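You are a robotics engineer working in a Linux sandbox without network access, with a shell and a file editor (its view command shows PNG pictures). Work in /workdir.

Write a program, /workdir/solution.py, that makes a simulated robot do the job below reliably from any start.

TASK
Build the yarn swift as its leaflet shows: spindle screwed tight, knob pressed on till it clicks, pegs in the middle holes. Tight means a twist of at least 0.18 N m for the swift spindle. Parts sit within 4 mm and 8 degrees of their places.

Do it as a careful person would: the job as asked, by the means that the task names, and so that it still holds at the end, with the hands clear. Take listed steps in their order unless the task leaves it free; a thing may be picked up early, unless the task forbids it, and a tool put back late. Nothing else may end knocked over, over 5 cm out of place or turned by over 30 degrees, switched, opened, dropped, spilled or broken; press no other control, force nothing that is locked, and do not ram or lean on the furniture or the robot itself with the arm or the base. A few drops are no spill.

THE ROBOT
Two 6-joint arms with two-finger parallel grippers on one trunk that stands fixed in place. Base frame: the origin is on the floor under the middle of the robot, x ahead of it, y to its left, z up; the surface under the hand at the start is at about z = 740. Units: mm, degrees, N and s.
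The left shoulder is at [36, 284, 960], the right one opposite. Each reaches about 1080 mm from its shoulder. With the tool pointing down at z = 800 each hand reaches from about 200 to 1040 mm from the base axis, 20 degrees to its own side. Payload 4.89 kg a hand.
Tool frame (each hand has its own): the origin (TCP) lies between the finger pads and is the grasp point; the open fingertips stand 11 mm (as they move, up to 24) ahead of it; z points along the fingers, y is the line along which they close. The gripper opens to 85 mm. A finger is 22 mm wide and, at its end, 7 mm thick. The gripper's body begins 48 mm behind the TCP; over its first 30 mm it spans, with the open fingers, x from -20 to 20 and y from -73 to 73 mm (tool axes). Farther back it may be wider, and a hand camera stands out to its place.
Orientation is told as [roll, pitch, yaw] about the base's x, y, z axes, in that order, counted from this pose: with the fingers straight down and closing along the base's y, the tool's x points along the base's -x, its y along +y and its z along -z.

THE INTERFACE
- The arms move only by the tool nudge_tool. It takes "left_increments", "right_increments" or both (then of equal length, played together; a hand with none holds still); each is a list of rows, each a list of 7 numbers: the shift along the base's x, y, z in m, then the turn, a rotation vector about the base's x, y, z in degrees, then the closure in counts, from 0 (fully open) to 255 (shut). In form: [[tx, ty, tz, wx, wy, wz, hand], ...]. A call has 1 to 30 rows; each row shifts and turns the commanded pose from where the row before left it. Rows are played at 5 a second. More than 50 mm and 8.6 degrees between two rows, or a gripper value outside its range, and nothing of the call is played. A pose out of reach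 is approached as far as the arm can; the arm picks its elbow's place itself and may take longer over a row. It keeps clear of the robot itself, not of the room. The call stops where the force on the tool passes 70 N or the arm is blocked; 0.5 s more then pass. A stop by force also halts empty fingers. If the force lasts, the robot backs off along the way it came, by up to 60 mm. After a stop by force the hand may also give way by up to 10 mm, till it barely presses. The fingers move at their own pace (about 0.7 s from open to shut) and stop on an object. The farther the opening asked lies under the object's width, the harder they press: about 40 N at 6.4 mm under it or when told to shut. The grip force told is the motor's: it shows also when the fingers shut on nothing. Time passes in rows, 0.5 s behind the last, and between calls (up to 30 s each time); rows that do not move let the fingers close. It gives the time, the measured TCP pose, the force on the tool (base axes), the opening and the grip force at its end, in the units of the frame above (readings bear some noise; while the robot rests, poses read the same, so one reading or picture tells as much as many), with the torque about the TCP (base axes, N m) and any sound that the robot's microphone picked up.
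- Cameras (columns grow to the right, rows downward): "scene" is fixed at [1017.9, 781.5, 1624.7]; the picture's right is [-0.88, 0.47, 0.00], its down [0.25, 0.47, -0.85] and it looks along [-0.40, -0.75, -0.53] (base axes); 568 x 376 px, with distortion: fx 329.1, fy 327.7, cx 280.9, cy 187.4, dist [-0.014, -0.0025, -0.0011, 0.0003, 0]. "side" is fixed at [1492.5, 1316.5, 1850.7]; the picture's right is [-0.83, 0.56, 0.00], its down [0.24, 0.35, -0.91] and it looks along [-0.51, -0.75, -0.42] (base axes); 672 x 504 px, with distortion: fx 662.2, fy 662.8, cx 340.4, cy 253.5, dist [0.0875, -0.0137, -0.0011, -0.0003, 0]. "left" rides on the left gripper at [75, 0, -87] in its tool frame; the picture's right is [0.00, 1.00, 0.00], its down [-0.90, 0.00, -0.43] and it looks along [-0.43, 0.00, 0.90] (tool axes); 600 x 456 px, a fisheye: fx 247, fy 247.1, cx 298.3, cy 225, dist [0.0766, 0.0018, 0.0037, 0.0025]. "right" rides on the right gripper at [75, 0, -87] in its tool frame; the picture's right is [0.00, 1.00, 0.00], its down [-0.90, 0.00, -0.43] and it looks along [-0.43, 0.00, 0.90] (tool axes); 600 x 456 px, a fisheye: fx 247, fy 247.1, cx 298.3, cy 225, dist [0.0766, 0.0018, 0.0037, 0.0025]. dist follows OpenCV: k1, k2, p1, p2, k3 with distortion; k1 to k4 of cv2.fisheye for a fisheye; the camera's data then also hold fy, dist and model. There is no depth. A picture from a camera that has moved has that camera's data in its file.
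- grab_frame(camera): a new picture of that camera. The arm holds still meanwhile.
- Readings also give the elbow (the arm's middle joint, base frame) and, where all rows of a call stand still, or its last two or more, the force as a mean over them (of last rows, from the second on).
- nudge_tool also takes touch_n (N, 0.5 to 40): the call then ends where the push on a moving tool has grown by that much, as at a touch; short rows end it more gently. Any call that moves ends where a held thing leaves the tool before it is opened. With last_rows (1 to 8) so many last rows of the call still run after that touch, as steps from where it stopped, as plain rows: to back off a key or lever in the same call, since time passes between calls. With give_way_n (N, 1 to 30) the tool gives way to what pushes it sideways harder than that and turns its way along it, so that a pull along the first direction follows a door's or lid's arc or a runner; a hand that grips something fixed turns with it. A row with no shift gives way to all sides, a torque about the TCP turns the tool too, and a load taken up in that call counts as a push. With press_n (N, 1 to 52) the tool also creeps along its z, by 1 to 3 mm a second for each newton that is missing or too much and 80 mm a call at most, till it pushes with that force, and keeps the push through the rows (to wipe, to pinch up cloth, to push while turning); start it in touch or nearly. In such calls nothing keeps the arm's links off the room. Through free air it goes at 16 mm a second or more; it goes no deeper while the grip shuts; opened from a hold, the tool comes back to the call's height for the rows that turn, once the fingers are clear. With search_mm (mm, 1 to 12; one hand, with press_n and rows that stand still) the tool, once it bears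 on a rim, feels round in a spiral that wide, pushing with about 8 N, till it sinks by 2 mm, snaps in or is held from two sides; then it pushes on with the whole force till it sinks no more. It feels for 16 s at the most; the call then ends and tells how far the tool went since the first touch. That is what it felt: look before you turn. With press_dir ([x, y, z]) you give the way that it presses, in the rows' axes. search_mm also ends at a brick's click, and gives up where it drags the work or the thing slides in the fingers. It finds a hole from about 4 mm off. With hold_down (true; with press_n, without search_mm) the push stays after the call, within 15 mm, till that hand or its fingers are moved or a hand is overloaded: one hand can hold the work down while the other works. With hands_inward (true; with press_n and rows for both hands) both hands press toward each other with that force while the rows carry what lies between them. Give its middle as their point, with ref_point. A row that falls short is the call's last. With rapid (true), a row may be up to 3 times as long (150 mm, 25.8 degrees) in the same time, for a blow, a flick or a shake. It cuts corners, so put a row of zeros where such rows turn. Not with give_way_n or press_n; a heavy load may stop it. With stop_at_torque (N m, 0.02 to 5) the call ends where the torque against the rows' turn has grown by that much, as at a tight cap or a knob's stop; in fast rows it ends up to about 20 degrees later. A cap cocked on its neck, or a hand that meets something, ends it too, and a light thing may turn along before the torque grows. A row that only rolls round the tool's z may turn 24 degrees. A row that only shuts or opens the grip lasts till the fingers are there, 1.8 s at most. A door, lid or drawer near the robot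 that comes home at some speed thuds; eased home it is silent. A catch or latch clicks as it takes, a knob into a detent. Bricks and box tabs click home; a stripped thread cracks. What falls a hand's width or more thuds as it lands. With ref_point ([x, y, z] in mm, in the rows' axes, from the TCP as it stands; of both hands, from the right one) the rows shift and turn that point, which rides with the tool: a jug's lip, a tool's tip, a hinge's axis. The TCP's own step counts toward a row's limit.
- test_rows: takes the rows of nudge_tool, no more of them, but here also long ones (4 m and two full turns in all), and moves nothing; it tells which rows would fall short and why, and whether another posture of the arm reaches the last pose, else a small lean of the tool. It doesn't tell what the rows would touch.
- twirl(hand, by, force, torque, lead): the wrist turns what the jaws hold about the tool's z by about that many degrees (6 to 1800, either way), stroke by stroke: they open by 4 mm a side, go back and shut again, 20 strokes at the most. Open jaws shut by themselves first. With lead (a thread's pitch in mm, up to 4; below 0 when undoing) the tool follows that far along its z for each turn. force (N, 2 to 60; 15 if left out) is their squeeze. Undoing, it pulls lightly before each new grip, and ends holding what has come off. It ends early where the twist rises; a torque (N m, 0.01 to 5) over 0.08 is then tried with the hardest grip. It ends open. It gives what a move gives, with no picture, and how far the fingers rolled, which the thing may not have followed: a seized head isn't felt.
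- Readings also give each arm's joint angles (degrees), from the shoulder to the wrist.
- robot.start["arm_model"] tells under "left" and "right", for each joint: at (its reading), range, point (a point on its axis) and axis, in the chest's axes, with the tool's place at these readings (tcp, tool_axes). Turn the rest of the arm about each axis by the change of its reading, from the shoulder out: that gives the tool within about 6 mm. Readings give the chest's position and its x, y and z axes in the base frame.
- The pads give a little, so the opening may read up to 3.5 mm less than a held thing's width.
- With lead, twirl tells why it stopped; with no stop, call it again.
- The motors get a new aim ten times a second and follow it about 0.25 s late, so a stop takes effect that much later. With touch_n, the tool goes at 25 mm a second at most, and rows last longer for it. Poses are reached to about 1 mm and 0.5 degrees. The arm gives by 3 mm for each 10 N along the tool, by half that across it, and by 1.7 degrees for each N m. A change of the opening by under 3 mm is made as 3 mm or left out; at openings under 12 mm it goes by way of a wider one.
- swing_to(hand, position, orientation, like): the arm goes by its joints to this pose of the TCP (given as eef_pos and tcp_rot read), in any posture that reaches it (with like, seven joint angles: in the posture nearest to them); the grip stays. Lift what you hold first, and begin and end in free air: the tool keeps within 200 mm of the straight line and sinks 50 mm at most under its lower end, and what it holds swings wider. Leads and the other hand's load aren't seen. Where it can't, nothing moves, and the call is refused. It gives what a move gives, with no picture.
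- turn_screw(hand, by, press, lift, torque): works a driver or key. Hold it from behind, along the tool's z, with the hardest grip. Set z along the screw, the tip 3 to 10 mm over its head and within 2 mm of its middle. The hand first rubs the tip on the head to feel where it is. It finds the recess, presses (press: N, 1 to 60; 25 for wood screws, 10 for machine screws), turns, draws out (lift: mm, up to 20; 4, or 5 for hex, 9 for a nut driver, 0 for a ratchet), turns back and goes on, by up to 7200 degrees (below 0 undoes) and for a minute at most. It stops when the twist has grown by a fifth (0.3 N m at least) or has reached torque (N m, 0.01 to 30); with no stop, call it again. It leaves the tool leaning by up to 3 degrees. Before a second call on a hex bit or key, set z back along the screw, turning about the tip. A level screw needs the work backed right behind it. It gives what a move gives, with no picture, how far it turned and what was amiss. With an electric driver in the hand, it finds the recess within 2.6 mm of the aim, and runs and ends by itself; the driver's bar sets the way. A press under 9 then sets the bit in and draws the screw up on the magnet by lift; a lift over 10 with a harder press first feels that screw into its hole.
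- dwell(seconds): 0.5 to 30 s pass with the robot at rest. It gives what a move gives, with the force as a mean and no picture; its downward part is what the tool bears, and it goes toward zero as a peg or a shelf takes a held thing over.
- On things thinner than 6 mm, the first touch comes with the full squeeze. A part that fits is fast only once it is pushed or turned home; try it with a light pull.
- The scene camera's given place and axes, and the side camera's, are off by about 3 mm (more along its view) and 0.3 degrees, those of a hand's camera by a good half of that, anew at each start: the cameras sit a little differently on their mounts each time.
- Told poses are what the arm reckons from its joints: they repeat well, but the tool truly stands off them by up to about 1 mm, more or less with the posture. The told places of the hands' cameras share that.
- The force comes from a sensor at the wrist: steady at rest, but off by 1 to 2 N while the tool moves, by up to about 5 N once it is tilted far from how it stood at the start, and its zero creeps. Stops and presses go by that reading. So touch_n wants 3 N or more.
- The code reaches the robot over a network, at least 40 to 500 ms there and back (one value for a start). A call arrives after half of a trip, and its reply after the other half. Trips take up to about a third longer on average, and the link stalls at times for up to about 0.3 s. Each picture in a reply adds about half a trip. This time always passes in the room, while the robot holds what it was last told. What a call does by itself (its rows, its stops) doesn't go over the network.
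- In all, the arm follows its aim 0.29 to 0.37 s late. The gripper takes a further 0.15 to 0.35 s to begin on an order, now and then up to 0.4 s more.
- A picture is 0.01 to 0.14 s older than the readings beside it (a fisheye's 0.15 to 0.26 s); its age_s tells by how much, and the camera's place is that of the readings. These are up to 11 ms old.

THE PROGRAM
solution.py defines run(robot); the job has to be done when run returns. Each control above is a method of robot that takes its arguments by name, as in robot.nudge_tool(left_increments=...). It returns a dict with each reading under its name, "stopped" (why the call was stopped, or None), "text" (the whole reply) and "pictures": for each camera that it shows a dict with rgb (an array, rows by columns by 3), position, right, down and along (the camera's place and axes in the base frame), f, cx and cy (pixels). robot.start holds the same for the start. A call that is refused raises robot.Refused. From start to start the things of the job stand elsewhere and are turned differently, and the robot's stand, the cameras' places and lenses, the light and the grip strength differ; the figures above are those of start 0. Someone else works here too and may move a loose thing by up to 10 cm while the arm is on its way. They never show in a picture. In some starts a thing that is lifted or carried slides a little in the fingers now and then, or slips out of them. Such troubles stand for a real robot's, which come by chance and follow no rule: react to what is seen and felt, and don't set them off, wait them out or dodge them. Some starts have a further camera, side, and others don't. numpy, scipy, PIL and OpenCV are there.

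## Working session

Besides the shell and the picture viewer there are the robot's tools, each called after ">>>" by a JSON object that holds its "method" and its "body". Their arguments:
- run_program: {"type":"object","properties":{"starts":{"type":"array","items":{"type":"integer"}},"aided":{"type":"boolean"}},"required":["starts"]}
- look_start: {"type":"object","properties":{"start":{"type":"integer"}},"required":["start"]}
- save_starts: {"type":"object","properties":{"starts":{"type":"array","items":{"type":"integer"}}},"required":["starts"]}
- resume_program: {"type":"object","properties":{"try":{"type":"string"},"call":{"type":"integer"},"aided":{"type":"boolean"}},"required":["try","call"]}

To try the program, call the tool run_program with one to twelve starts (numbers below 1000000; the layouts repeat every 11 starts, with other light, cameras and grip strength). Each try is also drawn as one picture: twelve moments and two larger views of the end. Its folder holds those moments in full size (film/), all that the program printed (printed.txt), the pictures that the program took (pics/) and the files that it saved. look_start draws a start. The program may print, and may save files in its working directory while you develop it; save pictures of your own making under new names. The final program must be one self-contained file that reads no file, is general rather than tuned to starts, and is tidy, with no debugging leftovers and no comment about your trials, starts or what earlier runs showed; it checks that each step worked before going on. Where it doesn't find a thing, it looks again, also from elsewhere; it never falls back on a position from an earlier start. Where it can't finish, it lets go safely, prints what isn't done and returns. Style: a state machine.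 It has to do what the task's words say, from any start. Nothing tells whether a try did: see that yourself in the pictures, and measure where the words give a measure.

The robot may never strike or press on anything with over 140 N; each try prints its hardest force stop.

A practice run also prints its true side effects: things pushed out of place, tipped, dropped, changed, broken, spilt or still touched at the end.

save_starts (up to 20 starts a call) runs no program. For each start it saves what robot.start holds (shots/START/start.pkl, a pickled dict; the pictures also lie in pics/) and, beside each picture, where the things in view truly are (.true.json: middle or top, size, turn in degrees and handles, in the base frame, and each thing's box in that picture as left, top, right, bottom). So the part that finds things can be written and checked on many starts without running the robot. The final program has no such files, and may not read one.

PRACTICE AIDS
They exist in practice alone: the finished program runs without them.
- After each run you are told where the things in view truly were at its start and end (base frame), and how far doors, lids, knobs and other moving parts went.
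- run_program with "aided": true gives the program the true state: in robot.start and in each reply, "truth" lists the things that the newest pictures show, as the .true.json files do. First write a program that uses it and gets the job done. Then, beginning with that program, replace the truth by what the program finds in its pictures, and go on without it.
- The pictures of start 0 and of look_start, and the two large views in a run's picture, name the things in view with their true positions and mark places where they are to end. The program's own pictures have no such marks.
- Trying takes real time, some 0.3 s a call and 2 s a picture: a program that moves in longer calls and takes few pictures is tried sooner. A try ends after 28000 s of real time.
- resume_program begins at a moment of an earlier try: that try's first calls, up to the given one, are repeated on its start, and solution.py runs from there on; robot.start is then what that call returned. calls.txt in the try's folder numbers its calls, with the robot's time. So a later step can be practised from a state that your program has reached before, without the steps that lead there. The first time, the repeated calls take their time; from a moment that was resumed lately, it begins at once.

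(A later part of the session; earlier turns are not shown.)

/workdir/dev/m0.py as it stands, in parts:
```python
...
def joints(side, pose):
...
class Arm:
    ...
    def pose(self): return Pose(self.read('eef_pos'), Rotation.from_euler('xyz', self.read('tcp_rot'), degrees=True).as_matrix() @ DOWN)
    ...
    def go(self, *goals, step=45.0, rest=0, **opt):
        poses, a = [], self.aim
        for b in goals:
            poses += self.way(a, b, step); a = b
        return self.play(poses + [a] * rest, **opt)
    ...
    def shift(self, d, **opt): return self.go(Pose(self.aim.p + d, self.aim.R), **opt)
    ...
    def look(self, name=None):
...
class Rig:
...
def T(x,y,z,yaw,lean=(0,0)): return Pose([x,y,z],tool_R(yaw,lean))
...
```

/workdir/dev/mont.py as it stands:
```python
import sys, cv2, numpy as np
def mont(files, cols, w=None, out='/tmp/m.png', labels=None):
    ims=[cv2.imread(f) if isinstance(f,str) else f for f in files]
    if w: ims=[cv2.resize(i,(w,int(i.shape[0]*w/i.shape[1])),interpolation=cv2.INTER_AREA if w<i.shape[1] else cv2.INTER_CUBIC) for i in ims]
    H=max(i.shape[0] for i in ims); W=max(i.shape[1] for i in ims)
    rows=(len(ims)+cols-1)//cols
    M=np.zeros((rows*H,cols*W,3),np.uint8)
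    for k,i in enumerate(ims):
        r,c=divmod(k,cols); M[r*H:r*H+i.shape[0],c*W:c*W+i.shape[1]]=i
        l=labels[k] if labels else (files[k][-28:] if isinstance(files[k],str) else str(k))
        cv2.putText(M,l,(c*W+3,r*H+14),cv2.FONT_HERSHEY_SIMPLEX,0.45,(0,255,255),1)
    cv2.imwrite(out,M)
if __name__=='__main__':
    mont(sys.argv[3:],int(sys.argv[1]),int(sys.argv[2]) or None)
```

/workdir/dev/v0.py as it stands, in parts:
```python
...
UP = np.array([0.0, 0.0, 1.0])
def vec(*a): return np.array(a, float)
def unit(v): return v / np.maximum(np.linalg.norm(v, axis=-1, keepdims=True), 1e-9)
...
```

>>> {"method": "resume_program", "body": {"try": "015_start4", "call": 273, "aided": true}}

```text
start 4: the program ran to its end; ended at 777 s after 39 calls; force stops 0; side effects: none; picture: runs/016_start4/film.png
truly, at the start (base frame, mm): lower swift foot middle [671.0, 17.0, 750.0], turned 113.0 degrees; upper swift foot middle [819.0, 139.0, 750.0], turned -78.0 degrees; bearing washer middle [319.0, 193.0, 744.0], turned -125.0 degrees; swift arm middle [902.0, 51.0, 748.0], turned -87.0 degrees; swift arm middle [978.0, 2.0, 748.0], turned -85.0 degrees; swift peg middle [397.0, 199.0, 788.0], turned -159.0 degrees; yarn roller middle [531.0, 144.0, 762.0], turned -158.0 degrees; swift peg middle [413.0, 157.0, 788.0], turned -159.0 degrees; yarn roller middle [333.0, -107.0, 762.0], turned -53.0 degrees; swift peg middle [430.0, 115.0, 788.0], turned -159.0 degrees; yarn roller middle [301.0, 9.0, 762.0], turned -86.0 degrees; swift peg middle [446.0, 73.0, 788.0], turned -159.0 degrees; yarn roller middle [305.0, 68.0, 762.0], turned -178.0 degrees; swift spindle middle [409.0, -97.0, 755.0], turned -8.0 degrees; swift knob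 middle [680.0, 239.0, 750.0], turned -30.0 degrees; yarn swift leaflet middle [662.0, -250.0, 873.0], turned 178.0 degrees
truly, at the end (base frame, mm): lower swift foot middle [673.0, 19.0, 750.0], turned 120.0 degrees; upper swift foot middle [673.0, 19.0, 750.0], turned 30.0 degrees; swift arm middle [673.0, 19.0, 792.0], turned -107.0 degrees; swift arm middle [673.0, 19.0, 792.0], turned -16.0 degrees; swift peg middle [397.0, 199.0, 788.0], turned -159.0 degrees; yarn roller middle [699.0, 105.0, 826.0], turned -157.0 degrees; swift peg middle [413.0, 157.0, 788.0], turned -159.0 degrees; yarn roller middle [333.0, -107.0, 762.0], turned -53.0 degrees; swift peg middle [430.0, 115.0, 788.0], turned -159.0 degrees; yarn roller middle [301.0, 9.0, 762.0], turned -86.0 degrees; swift peg middle [699.0, 105.0, 822.0], turned -153.0 degrees; yarn roller middle [305.0, 68.0, 762.0], turned -178.0 degrees; swift knob middle [673.0, 19.0, 812.0], turned -38.0 degrees; peg block middle [431.0, 110.0, 753.0], turned -159.0 degrees; yarn swift leaflet middle [662.0, -250.0, 873.0], turned 178.0 degrees
19.0, 812.0] -38.0 2 [802.0, 823.0]
press38 732.2 [672.9, 18.3, 846.9] [-0.3, -0.4, 30.0] F [-10.3, 5.6, 37.8] M [0.07, 0.14, 0.01] gap 0.0 34.1 | 
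    truth swift knob [673.0, 19.0, 812.0] -38.0 2 [802.0, 823.0]
press44 734.0 [672.9, 18.2, 846.8] [-0.3, -0.4, 30.0] F [-11.6, 6.5, 43.9] M [0.06, 0.2, 0.01] gap 0.0 34.1 | 
    truth swift knob [673.0, 19.0, 812.0] -38.0 2 [802.0, 823.0]
press50 735.9 [673.0, 18.2, 846.8] [-0.3, -0.4, 30.0] F [-13.1, 7.0, 50.1] M [0.13, 0.23, 0.01] gap 0.0 34.1 | 
    truth swift knob [673.0, 19.0, 812.0] -38.0 2 [802.0, 823.0]
touch 738.8 [672.8, 18.6, 847.1] [-0.1, -0.2, 30.0] F [-3.2, 0.8, 2.5] M [0.04, -0.15, 0.0] gap 0.0 33.9 | stopped in row 3 (left hand): the force on the tool changed by as much as was asked; the commanded pose now lies on the row's line, as far along as the tool got
    truth swift arm [673.0, 19.0, 792.0] -106.0 0 [784.0, 800.0] | swift arm [673.0, 19.0, 792.0] -16.0 180 [784.0, 800.0] | swift knob [673.0, 19.0, 812.0] -38.0 0 [802.0, 823.0]
   o0 roller [530.76 143.92 762.4 ] -0.0 moved [-0.24 -0.08 -0.1 ] [ 0. -0. -0.] q 0.69
gripped 756.6 [530.8, 144.0, 790.1] [0.0, 0.0, 109.9] F [-1.6, -0.2, -0.4] M [0.0, -0.24, 0.0] gap 29.6 43.3 | 
   o1 roller [530.59 144.29 762.26] -0.0 moved [-0.17  0.37 -0.15] [ 0.  0. -0.] q 0.63
   o2 roller [697.22 105.32 895.01] -0.0 moved [ 0.13  0.13 -0.04] [-0.04  0.04 -0.  ] q 0.68
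   o2 arm [671.62  18.27 791.98] -16.05 moved [-1.18 -0.33 -0.02] [-0.2  -0.36 -0.05] q 0.63
   o2 arm [673.31  19.19 791.99] -106.17 moved [ 0.51  0.59 -0.01] [ 0.07  0.1  -0.17] q 0.76
   o2 peg [698.24 103.72 800.  ] 0.0 moved [ 1.24 -1.28 -0.  ] [-0.01 -0.03 -0.  ] q 0.88
err [ 0.5  -0.28 61.71] [-0.04  0.04 -0.  ]
down 770.5 [698.5, 103.5, 850.6] [-0.1, -0.2, 109.9] F [-1.0, 1.5, 0.7] M [0.1, -0.27, 0.02] gap 29.6 43.5 | 
err [ 0.3   0.32 -2.79]
    truth swift arm [673.0, 19.0, 792.0] -107.0 0 [784.0, 800.0] | swift arm [673.0, 19.0, 792.0] -16.0 180 [784.0, 800.0] | swift peg [397.0, 199.0, 788.0] -159.0 0 [751.0, 826.0] | yarn roller [699.0, 105.0, 826.0] -157.0 0 [804.0, 849.0] | swift peg [413.0, 157.0, 788.0] -159.0 0 [751.0, 826.0] | yarn roller [333.0, -107.0, 762.0] -53.0 0 [740.0, 785.0] | swift peg [430.0, 115.0, 788.0] -159.0 0 [751.0, 826.0] | yarn roller [301.0, 9.0, 762.0] -86.0 0 [740.0, 785.0] | swift peg [699.0, 105.0, 822.0] -153.0 0 [785.0, 860.0] | yarn roller [305.0, 68.0, 762.0] -178.0 0 [740.0, 785.0] | peg block [431.0, 110.0, 753.0] -159.0 0 [740.0, 766.0]
```

```bash
cd /workdir; d=$(ls -d runs/* | tail -1); echo $d; cut -c1-420 $d/printed.txt
```

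```text
runs/016_start4
touch 724.6 [672.7, 18.7, 848.3] [-0.2, -0.2, 30.0] F [-1.1, 0.0, 0.1] M [-0.01, -0.16, 0.01] gap 0.0 33.7 | stopped in row 6 (left hand): the force on the tool changed by as much as was asked; the commanded pose now lies on the row's line, as far along as the tool got
press20 726.6 [672.8, 18.6, 848.0] [-0.3, -0.3, 30.0] F [-5.7, 2.5, 19.6] M [0.09, 0.03, 0.01] gap 0.0 34.0 | 
    truth swift knob [673.0, 19.0, 813.0] -38.0 1 [803.0, 824.0]
press26 728.4 [673.0, 18.4, 847.8] [-0.3, -0.3, 30.0] F [-7.4, 3.6, 27.3] M [0.08, 0.1, 0.01] gap 0.0 34.2 | 
    truth swift knob [673.0, 19.0, 813.0] -38.0 1 [803.0, 824.0]
press32 730.3 [672.8, 18.3, 846.9] [-0.3, -0.3, 30.0] F [-8.9, 4.5, 31.7] M [0.1, 0.12, 0.01] gap 0.0 33.9 | heard: snap
    truth swift knob [673.0, 19.0, 812.0] -38.0 2 [802.0, 823.0]
press38 732.2 [672.9, 18.3, 846.9] [-0.3, -0.4, 30.0] F [-10.3, 5.6, 37.8] M [0.07, 0.14, 0.01] gap 0.0 34.1 | 
    truth swift knob [673.0, 19.0, 812.0] -38.0 2 [802.0, 823.0]
press44 734.0 [672.9, 18.2, 846.8] [-0.3, -0.4, 30.0] F [-11.6, 6.5, 43.9] M [0.06, 0.2, 0.01] gap 0.0 34.1 | 
    truth swift knob [673.0, 19.0, 812.0] -38.0 2 [802.0, 823.0]
press50 735.9 [673.0, 18.2, 846.8] [-0.3, -0.4, 30.0] F [-13.1, 7.0, 50.1] M [0.13, 0.23, 0.01] gap 0.0 34.1 | 
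    truth swift knob [673.0, 19.0, 812.0] -38.0 2 [802.0, 823.0]
touch 738.8 [672.8, 18.6, 847.1] [-0.1, -0.2, 30.0] F [-3.2, 0.8, 2.5] M [0.04, -0.15, 0.0] gap 0.0 33.9 | stopped in row 3 (left hand): the force on the tool changed by as much as was asked; the commanded pose now lies on the row's line, as far along as the tool got
    truth swift arm [673.0, 19.0, 792.0] -106.0 0 [784.0, 800.0] | swift arm [673.0, 19.0, 792.0] -16.0 180 [784.0, 800.0] | swift knob [673.0, 19.0, 812.0] -38.0 0 [802.0, 823.0]
   o0 roller [530.76 143.92 762.4 ] -0.0 moved [-0.24 -0.08 -0.1 ] [ 0. -0. -0.] q 0.69
gripped 756.6 [530.8, 144.0, 790.1] [0.0, 0.0, 109.9] F [-1.6, -0.2, -0.4] M [0.0, -0.24, 0.0] gap 29.6 43.3 | 
   o1 roller [530.59 144.29 762.26] -0.0 moved [-0.17  0.37 -0.15] [ 0.  0. -0.] q 0.63
   o2 roller [697.22 105.32 895.01] -0.0 moved [ 0.13  0.13 -0.04] [-0.04  0.04 -0.  ] q 0.68
   o2 arm [671.62  18.27 791.98] -16.05 moved [-1.18 -0.33 -0.02] [-0.2  -0.36 -0.05] q 0.63
   o2 arm [673.31  19.19 791.99] -106.17 moved [ 0.51  0.59 -0.01] [ 0.07  0.1  -0.17] q 0.76
   o2 peg [698.24 103.72 800.  ] 0.0 moved [ 1.24 -1.28 -0.  ] [-0.01 -0.03 -0.  ] q 0.88
err [ 0.5  -0.28 61.71] [-0.04  0.04 -0.  ]
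down 770.5 [698.5, 103.5, 850.6] [-0.1, -0.2, 109.9] F [-1.0, 1.5, 0.7] M [0.1, -0.27, 0.02] gap 29.6 43.5 | 
err [ 0.3   0.32 -2.79]
    truth swift arm [673.0, 19.0, 792.0] -107.0 0 [784.0, 800.0] | swift arm [673.0, 19.0, 792.0] -16.0 180 [784.0, 800.0] | swift peg [397.0, 199.0, 788.0] -159.0 0 [751.0, 826.0] | yarn roller [699.0, 105.0, 826.0] -157.0 0 [804.0, 849.0] | swift peg [413.0, 157.0, 788.0] -159.0 0 [751.0, 826.0] | yarn roller [333.0, -107.0, 762.0] -53.0 0 [740.0, 785.0] | swift peg [430.0, 115.0, 788.0] -159.0 0 [751.0, 826.0] | y
```

```bash
cd /workdir && cat > dev/e5.py <<'EOF'
def run(robot):
    r=Rig(robot); h=r.left
    for a in (r.right,r.left): a.shift(UP*(1120-a.aim.p[2]))
    r.right.go(T(450,-620,1200,0))
    for k,(x,y,lean) in enumerate([(440,130,0),(440,-130,0),(680,-100,0),(860,-70,25),(900,130,20),(700,130,0)]):
        d=unit(vec(x-60,y-420))
        g=T(x,y,1060,0,(lean,0)); h.go(g); h.look(f'v{k}'); print(k,joints(1,g)[1],h.pose.p-g.p)
EOF
cat dev/v0.py dev/m0.py dev/e5.py > solution.py
```

```text
(no output)
```

>>> {"method": "run_program", "body": {"starts": [0,1,2,3,4,5,6,7,8,10,31,12]}}

```text
start 0: the program ran to its end; ended at 24 s after 21 calls; force stops 0; side effects: none; picture: runs/017_start0/film.png
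truly, at the start (base frame, mm): lower swift foot middle [703.0, -40.0, 750.0], turned 167.0 degrees; upper swift foot middle [779.0, -172.0, 750.0], turned 23.0 degrees; bearing washer middle [681.0, 42.0, 744.0], turned 103.0 degrees; swift arm middle [948.0, -43.0, 748.0], turned -89.0 degrees; swift arm middle [1050.0, -77.0, 748.0], turned -89.0 degrees; swift peg middle [524.0, -20.0, 788.0], turned -179.0 degrees; yarn roller middle [597.0, -144.0, 762.0], turned -145.0 degrees; swift peg middle [525.0, -65.0, 788.0], turned -179.0 degrees; yarn roller middle [607.0, -209.0, 762.0], turned -23.0 degrees; swift peg middle [525.0, -110.0, 788.0], turned -179.0 degrees; yarn roller middle [354.0, -18.0, 762.0], turned -67.0 degrees; swift peg middle [526.0, -155.0, 788.0], turned -179.0 degrees; yarn roller middle [413.0, -154.0, 762.0], turned -66.0 degrees; swift spindle middle [403.0, -243.0, 755.0], turned -25.0 degrees; swift knob middle [523.0, 67.0, 750.0], turned 121.0 degrees; yarn swift leaflet middle [668.0, -400.0, 873.0], turned -172.0 degrees
truly, at the end (base frame, mm): lower swift foot middle [703.0, -40.0, 750.0], turned 167.0 degrees; upper swift foot middle [779.0, -172.0, 750.0], turned 23.0 degrees; bearing washer middle [681.0, 42.0, 744.0], turned 103.0 degrees; swift arm middle [948.0, -43.0, 748.0], turned -89.0 degrees; swift arm middle [1050.0, -77.0, 748.0], turned -89.0 degrees; swift peg middle [524.0, -20.0, 788.0], turned -179.0 degrees; yarn roller middle [597.0, -144.0, 762.0], turned -145.0 degrees; swift peg middle [525.0, -65.0, 788.0], turned -179.0 degrees; yarn roller middle [607.0, -209.0, 762.0], turned -23.0 degrees; swift peg middle [525.0, -110.0, 788.0], turned -179.0 degrees; yarn roller middle [354.0, -18.0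, 762.0], turned -67.0 degrees; swift peg middle [526.0, -155.0, 788.0], turned -179.0 degrees; yarn roller middle [413.0, -154.0, 762.0], turned -66.0 degrees; swift spindle middle [403.0, -243.0, 755.0], turned -25.0 degrees; swift knob middle [523.0, 67.0, 750.0], turned 121.0 degrees; peg block middle [525.0, -115.0, 753.0], turned -179.0 degrees
0 321.28047007568813 [-0.2  0.6 -0.2]
1 165.1408380670223 [-0.1  0.5 -0.2]
2 39.69504855083869 [-0.5  0.2  0. ]
3 16.414363653492842 [-0.4  0.  -0.5]
4 52.74108328245154 [-0.5  0.5  0.2]
5 135.26720494661902 [ 0.   0.5 -0.1]

start 1: the program ran to its end; ended at 24 s after 21 calls; force stops 0; side effects: none; picture: runs/017_start1/film.png
truly, at the start (base frame, mm): lower swift foot middle [665.0, 112.0, 750.0], turned 107.0 degrees; upper swift foot middle [830.0, 85.0, 750.0], turned 77.0 degrees; bearing washer middle [753.0, 154.0, 744.0], turned -76.0 degrees; swift arm middle [946.0, 32.0, 748.0], turned -91.0 degrees; swift arm middle [1028.0, 53.0, 748.0], turned -101.0 degrees; swift peg middle [517.0, 101.0, 788.0], turned -176.0 degrees; yarn roller middle [696.0, -80.0, 762.0], turned 60.0 degrees; swift peg middle [520.0, 57.0, 788.0], turned -176.0 degrees; yarn roller middle [621.0, -50.0, 762.0], turned 159.0 degrees; swift peg middle [522.0, 12.0, 788.0], turned -176.0 degrees; yarn roller middle [751.0, -55.0, 762.0], turned -92.0 degrees; swift peg middle [525.0, -33.0, 788.0], turned -176.0 degrees; yarn roller middle [452.0, 102.0, 762.0], turned -27.0 degrees; swift spindle middle [453.0, -127.0, 755.0], turned 167.0 degrees; swift knob middle [522.0, 164.0, 750.0], turned 140.0 degrees; yarn swift leaflet middle [822.0, -264.0, 873.0], turned 179.0 degrees
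truly, at the end (base frame, mm): lower swift foot middle [665.0, 112.0, 750.0], turned 107.0 degrees; upper swift foot middle [830.0, 85.0, 750.0], turned 77.0 degrees; bearing washer middle [753.0, 154.0, 744.0], turned -76.0 degrees; swift arm middle [946.0, 32.0, 748.0], turned -91.0 degrees; swift arm middle [1028.0, 53.0, 748.0], turned -101.0 degrees; swift peg middle [517.0, 101.0, 788.0], turned -176.0 degrees; yarn roller middle [696.0, -80.0, 762.0], turned 60.0 degrees; swift peg middle [520.0, 57.0, 788.0], turned -176.0 degrees; yarn roller middle [621.0, -50.0, 762.0], turned 159.0 degrees; swift peg middle [522.0, 12.0, 788.0], turned -176.0 degrees; yarn roller middle [751.0, -55.0, 762.0], turned -92.0 degrees; swift peg middle [525.0, -33.0, 788.0], turned -176.0 degrees; yarn roller middle [452.0, 102.0, 762.0], turned -27.0 degrees; swift spindle middle [453.0, -127.0, 755.0], turned 167.0 degrees; swift knob middle [522.0, 164.0, 750.0], turned 140.0 degrees; peg block middle [523.0, 7.0, 753.0], turned -176.0 degrees
0 321.28047007568813 [ 0.2  0.7 -0.2]
1 165.1408380670223 [ 0.   0.5 -0.3]
2 39.69504855083869 [ 0.1  1.2 -0.4]
3 16.414363653492842 [-0.2  0.9  0.2]
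4 52.74108328245154 [0.1 0.8 0.2]
5 135.26720494661902 [0.2 0.3 0. ]

start 2: the program ran to its end; ended at 23 s after 21 calls; force stops 0; side effects: none; picture: runs/017_start2/film.png
truly, at the start (base frame, mm): lower swift foot middle [750.0, -40.0, 750.0], turned -103.0 degrees; upper swift foot middle [831.0, 44.0, 750.0], turned -92.0 degrees; bearing washer middle [520.0, 135.0, 744.0], turned 96.0 degrees; swift arm middle [896.0, -116.0, 748.0], turned -92.0 degrees; swift arm middle [963.0, -21.0, 748.0], turned -90.0 degrees; swift peg middle [471.0, 57.0, 788.0], turned 178.0 degrees; yarn roller middle [409.0, 115.0, 762.0], turned -21.0 degrees; swift peg middle [469.0, 12.0, 788.0], turned 178.0 degrees; yarn roller middle [651.0, -66.0, 762.0], turned 64.0 degrees; swift peg middle [467.0, -33.0, 788.0], turned 178.0 degrees; yarn roller middle [539.0, -95.0, 762.0], turned -14.0 degrees; swift peg middle [465.0, -78.0, 788.0], turned 178.0 degrees; yarn roller middle [600.0, 28.0, 762.0], turned 98.0 degrees; swift spindle middle [362.0, -209.0, 755.0], turned 171.0 degrees; swift knob middle [589.0, 143.0, 750.0], turned 101.0 degrees; yarn swift leaflet middle [632.0, -343.0, 873.0], turned -171.0 degrees
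truly, at the end (base frame, mm): lower swift foot middle [750.0, -40.0, 750.0], turned -103.0 degrees; upper swift foot middle [831.0, 44.0, 750.0], turned -92.0 degrees; bearing washer middle [520.0, 135.0, 744.0], turned 96.0 degrees; swift arm middle [896.0, -116.0, 748.0], turned -92.0 degrees; swift arm middle [963.0, -21.0, 748.0], turned -90.0 degrees; swift peg middle [471.0, 57.0, 788.0], turned 178.0 degrees; yarn roller middle [409.0, 115.0, 762.0], turned -21.0 degrees; swift peg middle [469.0, 12.0, 788.0], turned 178.0 degrees; yarn roller middle [651.0, -66.0, 762.0], turned 64.0 degrees; swift peg middle [467.0, -33.0, 788.0], turned 178.0 degrees; yarn roller middle [539.0, -95.0, 762.0], turned -14.0 degrees; swift peg middle [465.0, -78.0, 788.0], turned 178.0 degrees; yarn roller middle [600.0, 28.0, 762.0], turned 98.0 degrees; swift spindle middle [362.0, -209.0, 755.0], turned 171.0 degrees; swift knob middle [589.0, 143.0, 750.0], turned 101.0 degrees; peg block middle [467.0, -38.0, 753.0], turned 178.0 degrees
0 321.28047007568813 [-0.3  0.  -0.4]
1 165.1408380670223 [ 0.3 -0.1 -0.1]
2 39.69504855083869 [ 0.   0.5 -0.1]
3 16.414363653492842 [-0.2  0.5 -0.2]
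4 52.74108328245154 [0. 0. 0.]
5 135.26720494661902 [0.  0.1 0.3]

start 3: the program ran to its end; ended at 30 s after 21 calls; force stops 0; side effects: none; picture: runs/017_start3/film.png
truly, at the start (base frame, mm): lower swift foot middle [681.0, 140.0, 750.0], turned -14.0 degrees; upper swift foot middle [839.0, 59.0, 750.0], turned -89.0 degrees; bearing washer middle [510.0, -36.0, 744.0], turned 154.0 degrees; swift arm middle [902.0, 48.0, 748.0], turned -93.0 degrees; swift arm middle [992.0, 31.0, 748.0], turned -86.0 degrees; swift peg middle [438.0, 114.0, 788.0], turned 180.0 degrees; yarn roller middle [594.0, 20.0, 762.0], turned 166.0 degrees; swift peg middle [438.0, 69.0, 788.0], turned 180.0 degrees; yarn roller middle [467.0, 169.0, 762.0], turned -63.0 degrees; swift peg middle [438.0, 24.0, 788.0], turned 180.0 degrees; yarn roller middle [303.0, -200.0, 762.0], turned 58.0 degrees; swift peg middle [437.0, -21.0, 788.0], turned 180.0 degrees; yarn roller middle [356.0, 191.0, 762.0], turned 106.0 degrees; swift spindle middle [591.0, -57.0, 755.0], turned 46.0 degrees; swift knob middle [522.0, 145.0, 750.0], turned 177.0 degrees; yarn swift leaflet middle [613.0, -237.0, 873.0], turned 174.0 degrees
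truly, at the end (base frame, mm): lower swift foot middle [681.0, 140.0, 750.0], turned -14.0 degrees; upper swift foot middle [839.0, 59.0, 750.0], turned -89.0 degrees; bearing washer middle [510.0, -36.0, 744.0], turned 154.0 degrees; swift arm middle [902.0, 48.0, 748.0], turned -93.0 degrees; swift arm middle [992.0, 31.0, 748.0], turned -86.0 degrees; swift peg middle [438.0, 114.0, 788.0], turned 180.0 degrees; yarn roller middle [594.0, 20.0, 762.0], turned 166.0 degrees; swift peg middle [438.0, 69.0, 788.0], turned 180.0 degrees; yarn roller middle [467.0, 169.0, 762.0], turned -63.0 degrees; swift peg middle [438.0, 24.0, 788.0], turned 180.0 degrees; yarn roller middle [303.0, -200.0, 762.0], turned 58.0 degrees; swift peg middle [437.0, -21.0, 788.0], turned 180.0 degrees; yarn roller middle [356.0, 191.0, 762.0], turned 106.0 degrees; swift spindle middle [591.0, -57.0, 755.0], turned 46.0 degrees; swift knob middle [522.0, 145.0, 750.0], turned 177.0 degrees; peg block middle [438.0, 19.0, 753.0], turned 180.0 degrees
0 321.28047007568813 [0.1 0.8 0.1]
1 165.1408380670223 [-0.1  0.5 -0.3]
2 39.69504855083869 [-0.6  1.  -0.4]
3 16.414363653492842 [-0.1  1.3  0. ]
4 52.74108328245154 [-0.4  0.7 -0.1]
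5 135.26720494661902 [0.  0.6 0. ]

start 4: the program ran to its end; ended at 31 s after 21 calls; force stops 0; side effects: none; picture: runs/017_start4/film.png
truly, at the start (base frame, mm): lower swift foot middle [671.0, 17.0, 750.0], turned 113.0 degrees; upper swift foot middle [819.0, 139.0, 750.0], turned -78.0 degrees; bearing washer middle [319.0, 193.0, 744.0], turned -125.0 degrees; swift arm middle [902.0, 51.0, 748.0], turned -87.0 degrees; swift arm middle [978.0, 2.0, 748.0], turned -85.0 degrees; swift peg middle [397.0, 199.0, 788.0], turned -159.0 degrees; yarn roller middle [531.0, 144.0, 762.0], turned -158.0 degrees; swift peg middle [413.0, 157.0, 788.0], turned -159.0 degrees; yarn roller middle [333.0, -107.0, 762.0], turned -53.0 degrees; swift peg middle [430.0, 115.0, 788.0], turned -159.0 degrees; yarn roller middle [301.0, 9.0, 762.0], turned -86.0 degrees; swift peg middle [446.0, 73.0, 788.0], turned -159.0 degrees; yarn roller middle [305.0, 68.0, 762.0], turned -178.0 degrees; swift spindle middle [409.0, -97.0, 755.0], turned -8.0 degrees; swift knob middle [680.0, 239.0, 750.0], turned -30.0 degrees; yarn swift leaflet middle [662.0, -250.0, 873.0], turned 178.0 degrees
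truly, at the end (base frame, mm): lower swift foot middle [671.0, 17.0, 750.0], turned 113.0 degrees; upper swift foot middle [819.0, 139.0, 750.0], turned -78.0 degrees; bearing washer middle [319.0, 193.0, 744.0], turned -125.0 degrees; swift arm middle [902.0, 51.0, 748.0], turned -87.0 degrees; swift arm middle [978.0, 2.0, 748.0], turned -85.0 degrees; swift peg middle [397.0, 199.0, 788.0], turned -159.0 degrees; yarn roller middle [531.0, 144.0, 762.0], turned -158.0 degrees; swift peg middle [413.0, 157.0, 788.0], turned -159.0 degrees; yarn roller middle [333.0, -107.0, 762.0], turned -53.0 degrees; swift peg middle [430.0, 115.0, 788.0], turned -159.0 degrees; yarn roller middle [301.0, 9.0, 762.0], turned -86.0 degrees; swift peg middle [446.0, 73.0, 788.0], turned -159.0 degrees; yarn roller middle [305.0, 68.0, 762.0], turned -178.0 degrees; swift spindle middle [409.0, -97.0, 755.0], turned -8.0 degrees; swift knob middle [680.0, 239.0, 750.0], turned -30.0 degrees; peg block middle [431.0, 110.0, 753.0], turned -159.0 degrees
0 321.28047007568813 [-0.7 -0.1 -0.1]
1 165.1408380670223 [-0.7  0.2  0.2]
2 39.69504855083869 [-0.6  0.5 -0.4]
3 16.414363653492842 [-0.3  0.7  0.1]
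4 52.74108328245154 [-0.2  0.1  0.2]
5 135.26720494661902 [-0.3  0.3  0.5]

start 5: the program ran to its end; ended at 26 s after 21 calls; force stops 0; side effects: none; picture: runs/017_start5/film.png
truly, at the start (base frame, mm): lower swift foot middle [656.0, -21.0, 750.0], turned 135.0 degrees; upper swift foot middle [805.0, 60.0, 750.0], turned 90.0 degrees; bearing washer middle [668.0, 119.0, 744.0], turned 142.0 degrees; swift arm middle [870.0, 26.0, 748.0], turned -95.0 degrees; swift arm middle [976.0, 72.0, 748.0], turned -82.0 degrees; swift peg middle [449.0, 102.0, 788.0], turned -160.0 degrees; yarn roller middle [352.0, 59.0, 762.0], turned -107.0 degrees; swift peg middle [464.0, 59.0, 788.0], turned -160.0 degrees; yarn roller middle [361.0, -11.0, 762.0], turned -160.0 degrees; swift peg middle [479.0, 17.0, 788.0], turned -160.0 degrees; yarn roller middle [365.0, -136.0, 762.0], turned -23.0 degrees; swift peg middle [494.0, -25.0, 788.0], turned -160.0 degrees; yarn roller middle [436.0, 180.0, 762.0], turned 40.0 degrees; swift spindle middle [472.0, -157.0, 755.0], turned 153.0 degrees; swift knob middle [609.0, 174.0, 750.0], turned -99.0 degrees; peg block middle [480.0, 12.0, 753.0], turned -160.0 degrees
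truly, at the end (base frame, mm): lower swift foot middle [656.0, -21.0, 750.0], turned 135.0 degrees; upper swift foot middle [805.0, 60.0, 750.0], turned 90.0 degrees; bearing washer middle [668.0, 119.0, 744.0], turned 142.0 degrees; swift arm middle [870.0, 26.0, 748.0], turned -95.0 degrees; swift arm middle [976.0, 72.0, 748.0], turned -82.0 degrees; swift peg middle [449.0, 102.0, 788.0], turned -160.0 degrees; yarn roller middle [352.0, 59.0, 762.0], turned -107.0 degrees; swift peg middle [464.0, 59.0, 788.0], turned -160.0 degrees; yarn roller middle [361.0, -11.0, 762.0], turned -160.0 degrees; swift peg middle [479.0, 17.0, 788.0], turned -160.0 degrees; yarn roller middle [365.0, -136.0, 762.0], turned -23.0 degrees; swift peg middle [494.0, -25.0, 788.0], turned -160.0 degrees; yarn roller middle [436.0, 180.0, 762.0], turned 40.0 degrees; swift spindle middle [472.0, -157.0, 755.0], turned 153.0 degrees; swift knob middle [609.0, 174.0, 750.0], turned -99.0 degrees; peg block middle [480.0, 12.0, 753.0], turned -160.0 degrees
0 321.28047007568813 [-0.8  0.   0. ]
1 165.1408380670223 [-0.4  0.3 -0.1]
2 39.69504855083869 [-0.3  0.3  0.3]
3 16.414363653492842 [-0.5  0.   0.2]
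4 52.74108328245154 [-0.3  0.2  0.5]
5 135.26720494661902 [-0.1  0.2  0.2]

start 6: the program ran to its end; ended at 25 s after 21 calls; force stops 0; side effects: none; picture: runs/017_start6/film.png
truly, at the start (base frame, mm): lower swift foot middle [654.0, -148.0, 750.0], turned -76.0 degrees; upper swift foot middle [813.0, -141.0, 750.0], turned 79.0 degrees; bearing washer middle [599.0, 22.0, 744.0], turned 99.0 degrees; swift arm middle [921.0, -30.0, 748.0], turned -81.0 degrees; swift arm middle [1056.0, -52.0, 748.0], turned -92.0 degrees; swift peg middle [500.0, 27.0, 788.0], turned 180.0 degrees; yarn roller middle [575.0, -159.0, 762.0], turned -69.0 degrees; swift peg middle [500.0, -18.0, 788.0], turned 180.0 degrees; yarn roller middle [652.0, 85.0, 762.0], turned 165.0 degrees; swift peg middle [500.0, -63.0, 788.0], turned 180.0 degrees; yarn roller middle [436.0, 82.0, 762.0], turned 10.0 degrees; swift peg middle [500.0, -108.0, 788.0], turned 180.0 degrees; yarn roller middle [736.0, 41.0, 762.0], turned 166.0 degrees; swift spindle middle [402.0, -208.0, 755.0], turned -164.0 degrees; swift knob middle [389.0, -25.0, 750.0], turned -177.0 degrees; yarn swift leaflet middle [632.0, -399.0, 873.0], turned -175.0 degrees
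truly, at the end (base frame, mm): lower swift foot middle [654.0, -148.0, 750.0], turned -76.0 degrees; upper swift foot middle [813.0, -141.0, 750.0], turned 79.0 degrees; bearing washer middle [599.0, 22.0, 744.0], turned 99.0 degrees; swift arm middle [921.0, -30.0, 748.0], turned -81.0 degrees; swift arm middle [1056.0, -52.0, 748.0], turned -92.0 degrees; swift peg middle [500.0, 27.0, 788.0], turned 180.0 degrees; yarn roller middle [575.0, -159.0, 762.0], turned -69.0 degrees; swift peg middle [500.0, -18.0, 788.0], turned 180.0 degrees; yarn roller middle [652.0, 85.0, 762.0], turned 165.0 degrees; swift peg middle [500.0, -63.0, 788.0], turned 180.0 degrees; yarn roller middle [436.0, 82.0, 762.0], turned 10.0 degrees; swift peg middle [500.0, -108.0, 788.0], turned 180.0 degrees; yarn roller middle [736.0, 41.0, 762.0], turned 166.0 degrees; swift spindle middle [402.0, -208.0, 755.0], turned -164.0 degrees; swift knob middle [389.0, -25.0, 750.0], turned -177.0 degrees; peg block middle [500.0, -68.0, 753.0], turned 180.0 degrees
0 321.28047007568813 [-0.2  0.5 -0.1]
1 165.1408380670223 [-0.2  1.   0.2]
2 39.69504855083869 [-0.4  1.   0. ]
3 16.414363653492842 [-0.1  0.9 -0.4]
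4 52.74108328245154 [-0.4  0.7  0.3]
5 135.26720494661902 [-0.3  0.7 -0.2]

start 7: the program ran to its end; ended at 25 s after 21 calls; force stops 0; side effects: none; picture: runs/017_start7/film.png
truly, at the start (base frame, mm): lower swift foot middle [766.0, -135.0, 750.0], turned 90.0 degrees; upper swift foot middle [840.0, -141.0, 750.0], turned -88.0 degrees; bearing washer middle [340.0, -241.0, 744.0], turned -149.0 degrees; swift arm middle [898.0, -138.0, 748.0], turned -93.0 degrees; swift arm middle [964.0, -128.0, 748.0], turned -97.0 degrees; swift peg middle [451.0, -103.0, 788.0], turned -174.0 degrees; yarn roller middle [382.0, -133.0, 762.0], turned -172.0 degrees; swift peg middle [455.0, -147.0, 788.0], turned -174.0 degrees; yarn roller middle [610.0, -87.0, 762.0], turned -107.0 degrees; swift peg middle [460.0, -192.0, 788.0], turned -174.0 degrees; yarn roller middle [683.0, -47.0, 762.0], turned -101.0 degrees; swift peg middle [465.0, -237.0, 788.0], turned -174.0 degrees; yarn roller middle [614.0, -173.0, 762.0], turned 95.0 degrees; swift spindle middle [654.0, -221.0, 755.0], turned -130.0 degrees; swift knob middle [510.0, -6.0, 750.0], turned -17.0 degrees; yarn swift leaflet middle [605.0, -442.0, 873.0], turned -178.0 degrees
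truly, at the end (base frame, mm): lower swift foot middle [766.0, -135.0, 750.0], turned 90.0 degrees; upper swift foot middle [840.0, -141.0, 750.0], turned -88.0 degrees; bearing washer middle [340.0, -241.0, 744.0], turned -149.0 degrees; swift arm middle [898.0, -138.0, 748.0], turned -93.0 degrees; swift arm middle [964.0, -128.0, 748.0], turned -97.0 degrees; swift peg middle [451.0, -103.0, 788.0], turned -174.0 degrees; yarn roller middle [382.0, -133.0, 762.0], turned -172.0 degrees; swift peg middle [455.0, -147.0, 788.0], turned -174.0 degrees; yarn roller middle [610.0, -87.0, 762.0], turned -107.0 degrees; swift peg middle [460.0, -192.0, 788.0], turned -174.0 degrees; yarn roller middle [683.0, -47.0, 762.0], turned -101.0 degrees; swift peg middle [465.0, -237.0, 788.0], turned -174.0 degrees; yarn roller middle [614.0, -173.0, 762.0], turned 95.0 degrees; swift spindle middle [654.0, -221.0, 755.0], turned -130.0 degrees; swift knob middle [510.0, -6.0, 750.0], turned -17.0 degrees; yarn swift leaflet middle [605.0, -442.0, 873.0], turned -178.0 degrees
0 321.28047007568813 [-0.1  0.3 -0.2]
1 165.1408380670223 [-0.1  0.6 -0.5]
2 39.69504855083869 [-0.5  1.1 -0.3]
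3 16.414363653492842 [-0.2  0.4 -0.2]
4 52.74108328245154 [ 0.2  0.8 -0.2]
5 135.26720494661902 [ 0.1  1.2 -0.2]

start 8: the program ran to its end; ended at 26 s after 21 calls; force stops 0; side effects: none; picture: runs/017_start8/film.png
truly, at the start (base frame, mm): lower swift foot middle [725.0, -15.0, 750.0], turned 86.0 degrees; upper swift foot middle [804.0, 18.0, 750.0], turned -101.0 degrees; bearing washer middle [565.0, -112.0, 744.0], turned 42.0 degrees; swift arm middle [885.0, 2.0, 748.0], turned -88.0 degrees; swift arm middle [978.0, 42.0, 748.0], turned -92.0 degrees; swift peg middle [462.0, 31.0, 788.0], turned 175.0 degrees; yarn roller middle [626.0, 8.0, 762.0], turned -39.0 degrees; swift peg middle [458.0, -14.0, 788.0], turned 175.0 degrees; yarn roller middle [562.0, 28.0, 762.0], turned 178.0 degrees; swift peg middle [454.0, -59.0, 788.0], turned 175.0 degrees; yarn roller middle [496.0, 137.0, 762.0], turned 22.0 degrees; swift peg middle [450.0, -104.0, 788.0], turned 175.0 degrees; yarn roller middle [362.0, 17.0, 762.0], turned -57.0 degrees; swift spindle middle [372.0, -132.0, 755.0], turned 161.0 degrees; swift knob middle [543.0, 194.0, 750.0], turned 57.0 degrees; yarn swift leaflet middle [742.0, -257.0, 873.0], turned 179.0 degrees
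truly, at the end (base frame, mm): lower swift foot middle [725.0, -15.0, 750.0], turned 86.0 degrees; upper swift foot middle [804.0, 18.0, 750.0], turned -101.0 degrees; bearing washer middle [565.0, -112.0, 744.0], turned 42.0 degrees; swift arm middle [885.0, 2.0, 748.0], turned -88.0 degrees; swift arm middle [978.0, 42.0, 748.0], turned -92.0 degrees; swift peg middle [462.0, 31.0, 788.0], turned 175.0 degrees; yarn roller middle [626.0, 8.0, 762.0], turned -39.0 degrees; swift peg middle [458.0, -14.0, 788.0], turned 175.0 degrees; yarn roller middle [562.0, 28.0, 762.0], turned 178.0 degrees; swift peg middle [454.0, -59.0, 788.0], turned 175.0 degrees; yarn roller middle [496.0, 137.0, 762.0], turned 22.0 degrees; swift peg middle [450.0, -104.0, 788.0], turned 175.0 degrees; yarn roller middle [362.0, 17.0, 762.0], turned -57.0 degrees; swift spindle middle [372.0, -132.0, 755.0], turned 161.0 degrees; swift knob middle [543.0, 194.0, 750.0], turned 57.0 degrees; peg block middle [454.0, -64.0, 753.0], turned 175.0 degrees
0 321.28047007568813 [-0.6  0.6  0. ]
1 165.1408380670223 [-0.5  0.3  0.2]
2 39.69504855083869 [-0.7  0.8 -0.2]
3 16.414363653492842 [-0.6  0.5 -0.1]
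4 52.74108328245154 [-0.6  0.2 -0.1]
5 135.26720494661902 [-0.6  0.  -0.2]

start 10: the program ran to its end; ended at 24 s after 21 calls; force stops 0; side effects: none; picture: runs/017_start10/film.png
truly, at the start (base frame, mm): lower swift foot middle [728.0, -61.0, 750.0], turned 26.0 degrees; upper swift foot middle [897.0, 13.0, 750.0], turned -91.0 degrees; bearing washer middle [771.0, 64.0, 744.0], turned -19.0 degrees; swift arm middle [949.0, 66.0, 748.0], turned -88.0 degrees; swift arm middle [1006.0, 73.0, 748.0], turned -89.0 degrees; swift peg middle [476.0, 171.0, 788.0], turned -175.0 degrees; yarn roller middle [366.0, -80.0, 762.0], turned 93.0 degrees; swift peg middle [481.0, 126.0, 788.0], turned -175.0 degrees; yarn roller middle [581.0, 49.0, 762.0], turned 45.0 degrees; swift peg middle [485.0, 81.0, 788.0], turned -175.0 degrees; yarn roller middle [367.0, 112.0, 762.0], turned -16.0 degrees; swift peg middle [489.0, 36.0, 788.0], turned -175.0 degrees; yarn roller middle [556.0, -104.0, 762.0], turned 31.0 degrees; swift spindle middle [437.0, -137.0, 755.0], turned -36.0 degrees; swift knob middle [638.0, 187.0, 750.0], turned -95.0 degrees; peg block middle [485.0, 76.0, 753.0], turned -175.0 degrees
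truly, at the end (base frame, mm): lower swift foot middle [728.0, -61.0, 750.0], turned 26.0 degrees; upper swift foot middle [897.0, 13.0, 750.0], turned -91.0 degrees; bearing washer middle [771.0, 64.0, 744.0], turned -19.0 degrees; swift arm middle [949.0, 66.0, 748.0], turned -88.0 degrees; swift arm middle [1006.0, 73.0, 748.0], turned -89.0 degrees; swift peg middle [476.0, 171.0, 788.0], turned -175.0 degrees; yarn roller middle [366.0, -80.0, 762.0], turned 93.0 degrees; swift peg middle [481.0, 126.0, 788.0], turned -175.0 degrees; yarn roller middle [581.0, 49.0, 762.0], turned 45.0 degrees; swift peg middle [485.0, 81.0, 788.0], turned -175.0 degrees; yarn roller middle [367.0, 112.0, 762.0], turned -16.0 degrees; swift peg middle [489.0, 36.0, 788.0], turned -175.0 degrees; yarn roller middle [556.0, -104.0, 762.0], turned 31.0 degrees; swift spindle middle [437.0, -137.0, 755.0], turned -36.0 degrees; swift knob middle [638.0, 187.0, 750.0], turned -95.0 degrees; peg block middle [485.0, 76.0, 753.0], turned -175.0 degrees
0 321.28047007568813 [-0.2  0.1 -0.5]
1 165.1408380670223 [-0.1 -0.1  0. ]
2 39.69504855083869 [-0.6  0.4 -0.7]
3 16.414363653492842 [0.2 0.3 0. ]
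4 52.74108328245154 [0.1 0.1 0. ]
5 135.26720494661902 [ 0.   0.5 -0.2]

start 31: the program ran to its end; ended at 32 s after 21 calls; force stops 0; side effects: none; picture: runs/017_start31/film.png
truly, at the start (base frame, mm): lower swift foot middle [620.0, 16.0, 750.0], turned 159.0 degrees; upper swift foot middle [801.0, -16.0, 750.0], turned -103.0 degrees; bearing washer middle [621.0, -110.0, 744.0], turned -176.0 degrees; swift arm middle [893.0, -29.0, 748.0], turned -86.0 degrees; swift arm middle [974.0, 16.0, 748.0], turned -100.0 degrees; swift peg middle [454.0, 51.0, 788.0], turned 175.0 degrees; yarn roller middle [336.0, -210.0, 762.0], turned -177.0 degrees; swift peg middle [451.0, 6.0, 788.0], turned 175.0 degrees; yarn roller middle [367.0, -4.0, 762.0], turned -146.0 degrees; swift peg middle [447.0, -39.0, 788.0], turned 175.0 degrees; yarn roller middle [475.0, 126.0, 762.0], turned 142.0 degrees; swift peg middle [443.0, -84.0, 788.0], turned 175.0 degrees; yarn roller middle [330.0, 69.0, 762.0], turned 1.0 degrees; swift spindle middle [560.0, -170.0, 755.0], turned -15.0 degrees; swift knob middle [550.0, 136.0, 750.0], turned 70.0 degrees; yarn swift leaflet middle [673.0, -352.0, 873.0], turned 178.0 degrees
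truly, at the end (base frame, mm): lower swift foot middle [620.0, 16.0, 750.0], turned 159.0 degrees; upper swift foot middle [801.0, -16.0, 750.0], turned -103.0 degrees; bearing washer middle [621.0, -110.0, 744.0], turned -176.0 degrees; swift arm middle [893.0, -29.0, 748.0], turned -86.0 degrees; swift arm middle [974.0, 16.0, 748.0], turned -100.0 degrees; swift peg middle [454.0, 51.0, 788.0], turned 175.0 degrees; yarn roller middle [336.0, -210.0, 762.0], turned -177.0 degrees; swift peg middle [451.0, 6.0, 788.0], turned 175.0 degrees; yarn roller middle [367.0, -4.0, 762.0], turned -146.0 degrees; swift peg middle [447.0, -39.0, 788.0], turned 175.0 degrees; yarn roller middle [475.0, 126.0, 762.0], turned 142.0 degrees; swift peg middle [443.0, -84.0, 788.0], turned 175.0 degrees; yarn roller middle [330.0, 69.0, 762.0], turned 1.0 degrees; swift spindle middle [560.0, -170.0, 755.0], turned -15.0 degrees; swift knob middle [550.0, 136.0, 750.0], turned 70.0 degrees; peg block middle [446.0, -44.0, 753.0], turned 175.0 degrees
0 321.28047007568813 [0.2 0.3 0. ]
1 165.1408380670223 [0.2 0.5 0. ]
2 39.69504855083869 [-0.5  1.2  0. ]
3 16.414363653492842 [-0.5  0.1  0.1]
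4 52.74108328245154 [ 0.1  0.7 -0.3]
5 135.26720494661902 [-0.4  0.5  0. ]

start 12: the program ran to its end; ended at 33 s after 21 calls; force stops 0; side effects: none; picture: runs/017_start12/film.png
truly, at the start (base frame, mm): lower swift foot middle [665.0, 112.0, 750.0], turned 107.0 degrees; upper swift foot middle [830.0, 85.0, 750.0], turned 77.0 degrees; bearing washer middle [753.0, 154.0, 744.0], turned -76.0 degrees; swift arm middle [946.0, 32.0, 748.0], turned -91.0 degrees; swift arm middle [1028.0, 53.0, 748.0], turned -101.0 degrees; swift peg middle [517.0, 101.0, 788.0], turned -176.0 degrees; yarn roller middle [696.0, -80.0, 762.0], turned 60.0 degrees; swift peg middle [520.0, 57.0, 788.0], turned -176.0 degrees; yarn roller middle [621.0, -50.0, 762.0], turned 159.0 degrees; swift peg middle [522.0, 12.0, 788.0], turned -176.0 degrees; yarn roller middle [751.0, -55.0, 762.0], turned -92.0 degrees; swift peg middle [525.0, -33.0, 788.0], turned -176.0 degrees; yarn roller middle [452.0, 102.0, 762.0], turned -27.0 degrees; swift spindle middle [453.0, -127.0, 755.0], turned 167.0 degrees; swift knob middle [522.0, 164.0, 750.0], turned 140.0 degrees; yarn swift leaflet middle [822.0, -264.0, 873.0], turned 179.0 degrees
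truly, at the end (base frame, mm): lower swift foot middle [665.0, 112.0, 750.0], turned 107.0 degrees; upper swift foot middle [830.0, 85.0, 750.0], turned 77.0 degrees; bearing washer middle [753.0, 154.0, 744.0], turned -76.0 degrees; swift arm middle [946.0, 32.0, 748.0], turned -91.0 degrees; swift arm middle [1028.0, 53.0, 748.0], turned -101.0 degrees; swift peg middle [517.0, 101.0, 788.0], turned -176.0 degrees; yarn roller middle [696.0, -80.0, 762.0], turned 60.0 degrees; swift peg middle [520.0, 57.0, 788.0], turned -176.0 degrees; yarn roller middle [621.0, -50.0, 762.0], turned 159.0 degrees; swift peg middle [522.0, 12.0, 788.0], turned -176.0 degrees; yarn roller middle [751.0, -55.0, 762.0], turned -92.0 degrees; swift peg middle [525.0, -33.0, 788.0], turned -176.0 degrees; yarn roller middle [452.0, 102.0, 762.0], turned -27.0 degrees; swift spindle middle [453.0, -127.0, 755.0], turned 167.0 degrees; swift knob middle [522.0, 164.0, 750.0], turned 140.0 degrees; peg block middle [523.0, 7.0, 753.0], turned -176.0 degrees
0 321.28047007568813 [-0.4  0.7 -0.4]
1 165.1408380670223 [-0.3  0.5 -0.4]
2 39.69504855083869 [-0.2  0.7 -0.3]
3 16.414363653492842 [0.1 0.6 0.1]
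4 52.74108328245154 [-0.1  0.4 -0.7]
5 135.26720494661902 [-0.1  0.7 -0.4]
```

```bash
cd /workdir; ls runs; cat runs/*_start12/printed.txt;  python3 dev/mont.py 3 600 $(ls runs/*_start7/pics/*.png | tail -6) $(ls runs/*_start10/pics/*.png | tail -6)
```

```text
002_start0
003_start0
004_start0
005_start0
006_start4
007_start4
008_start4
009_start4
010_start4
011_start4
013_start4
014_start4
015_start4
016_start4
017_start0
017_start1
017_start10
017_start12
017_start2
017_start3
017_start31
017_start4
017_start5
017_start6
017_start7
017_start8
0 321.28047007568813 [-0.4  0.7 -0.4]
1 165.1408380670223 [-0.3  0.5 -0.4]
2 39.69504855083869 [-0.2  0.7 -0.3]
3 16.414363653492842 [0.1 0.6 0.1]
4 52.74108328245154 [-0.1  0.4 -0.7]
5 135.26720494661902 [-0.1  0.7 -0.4]
```

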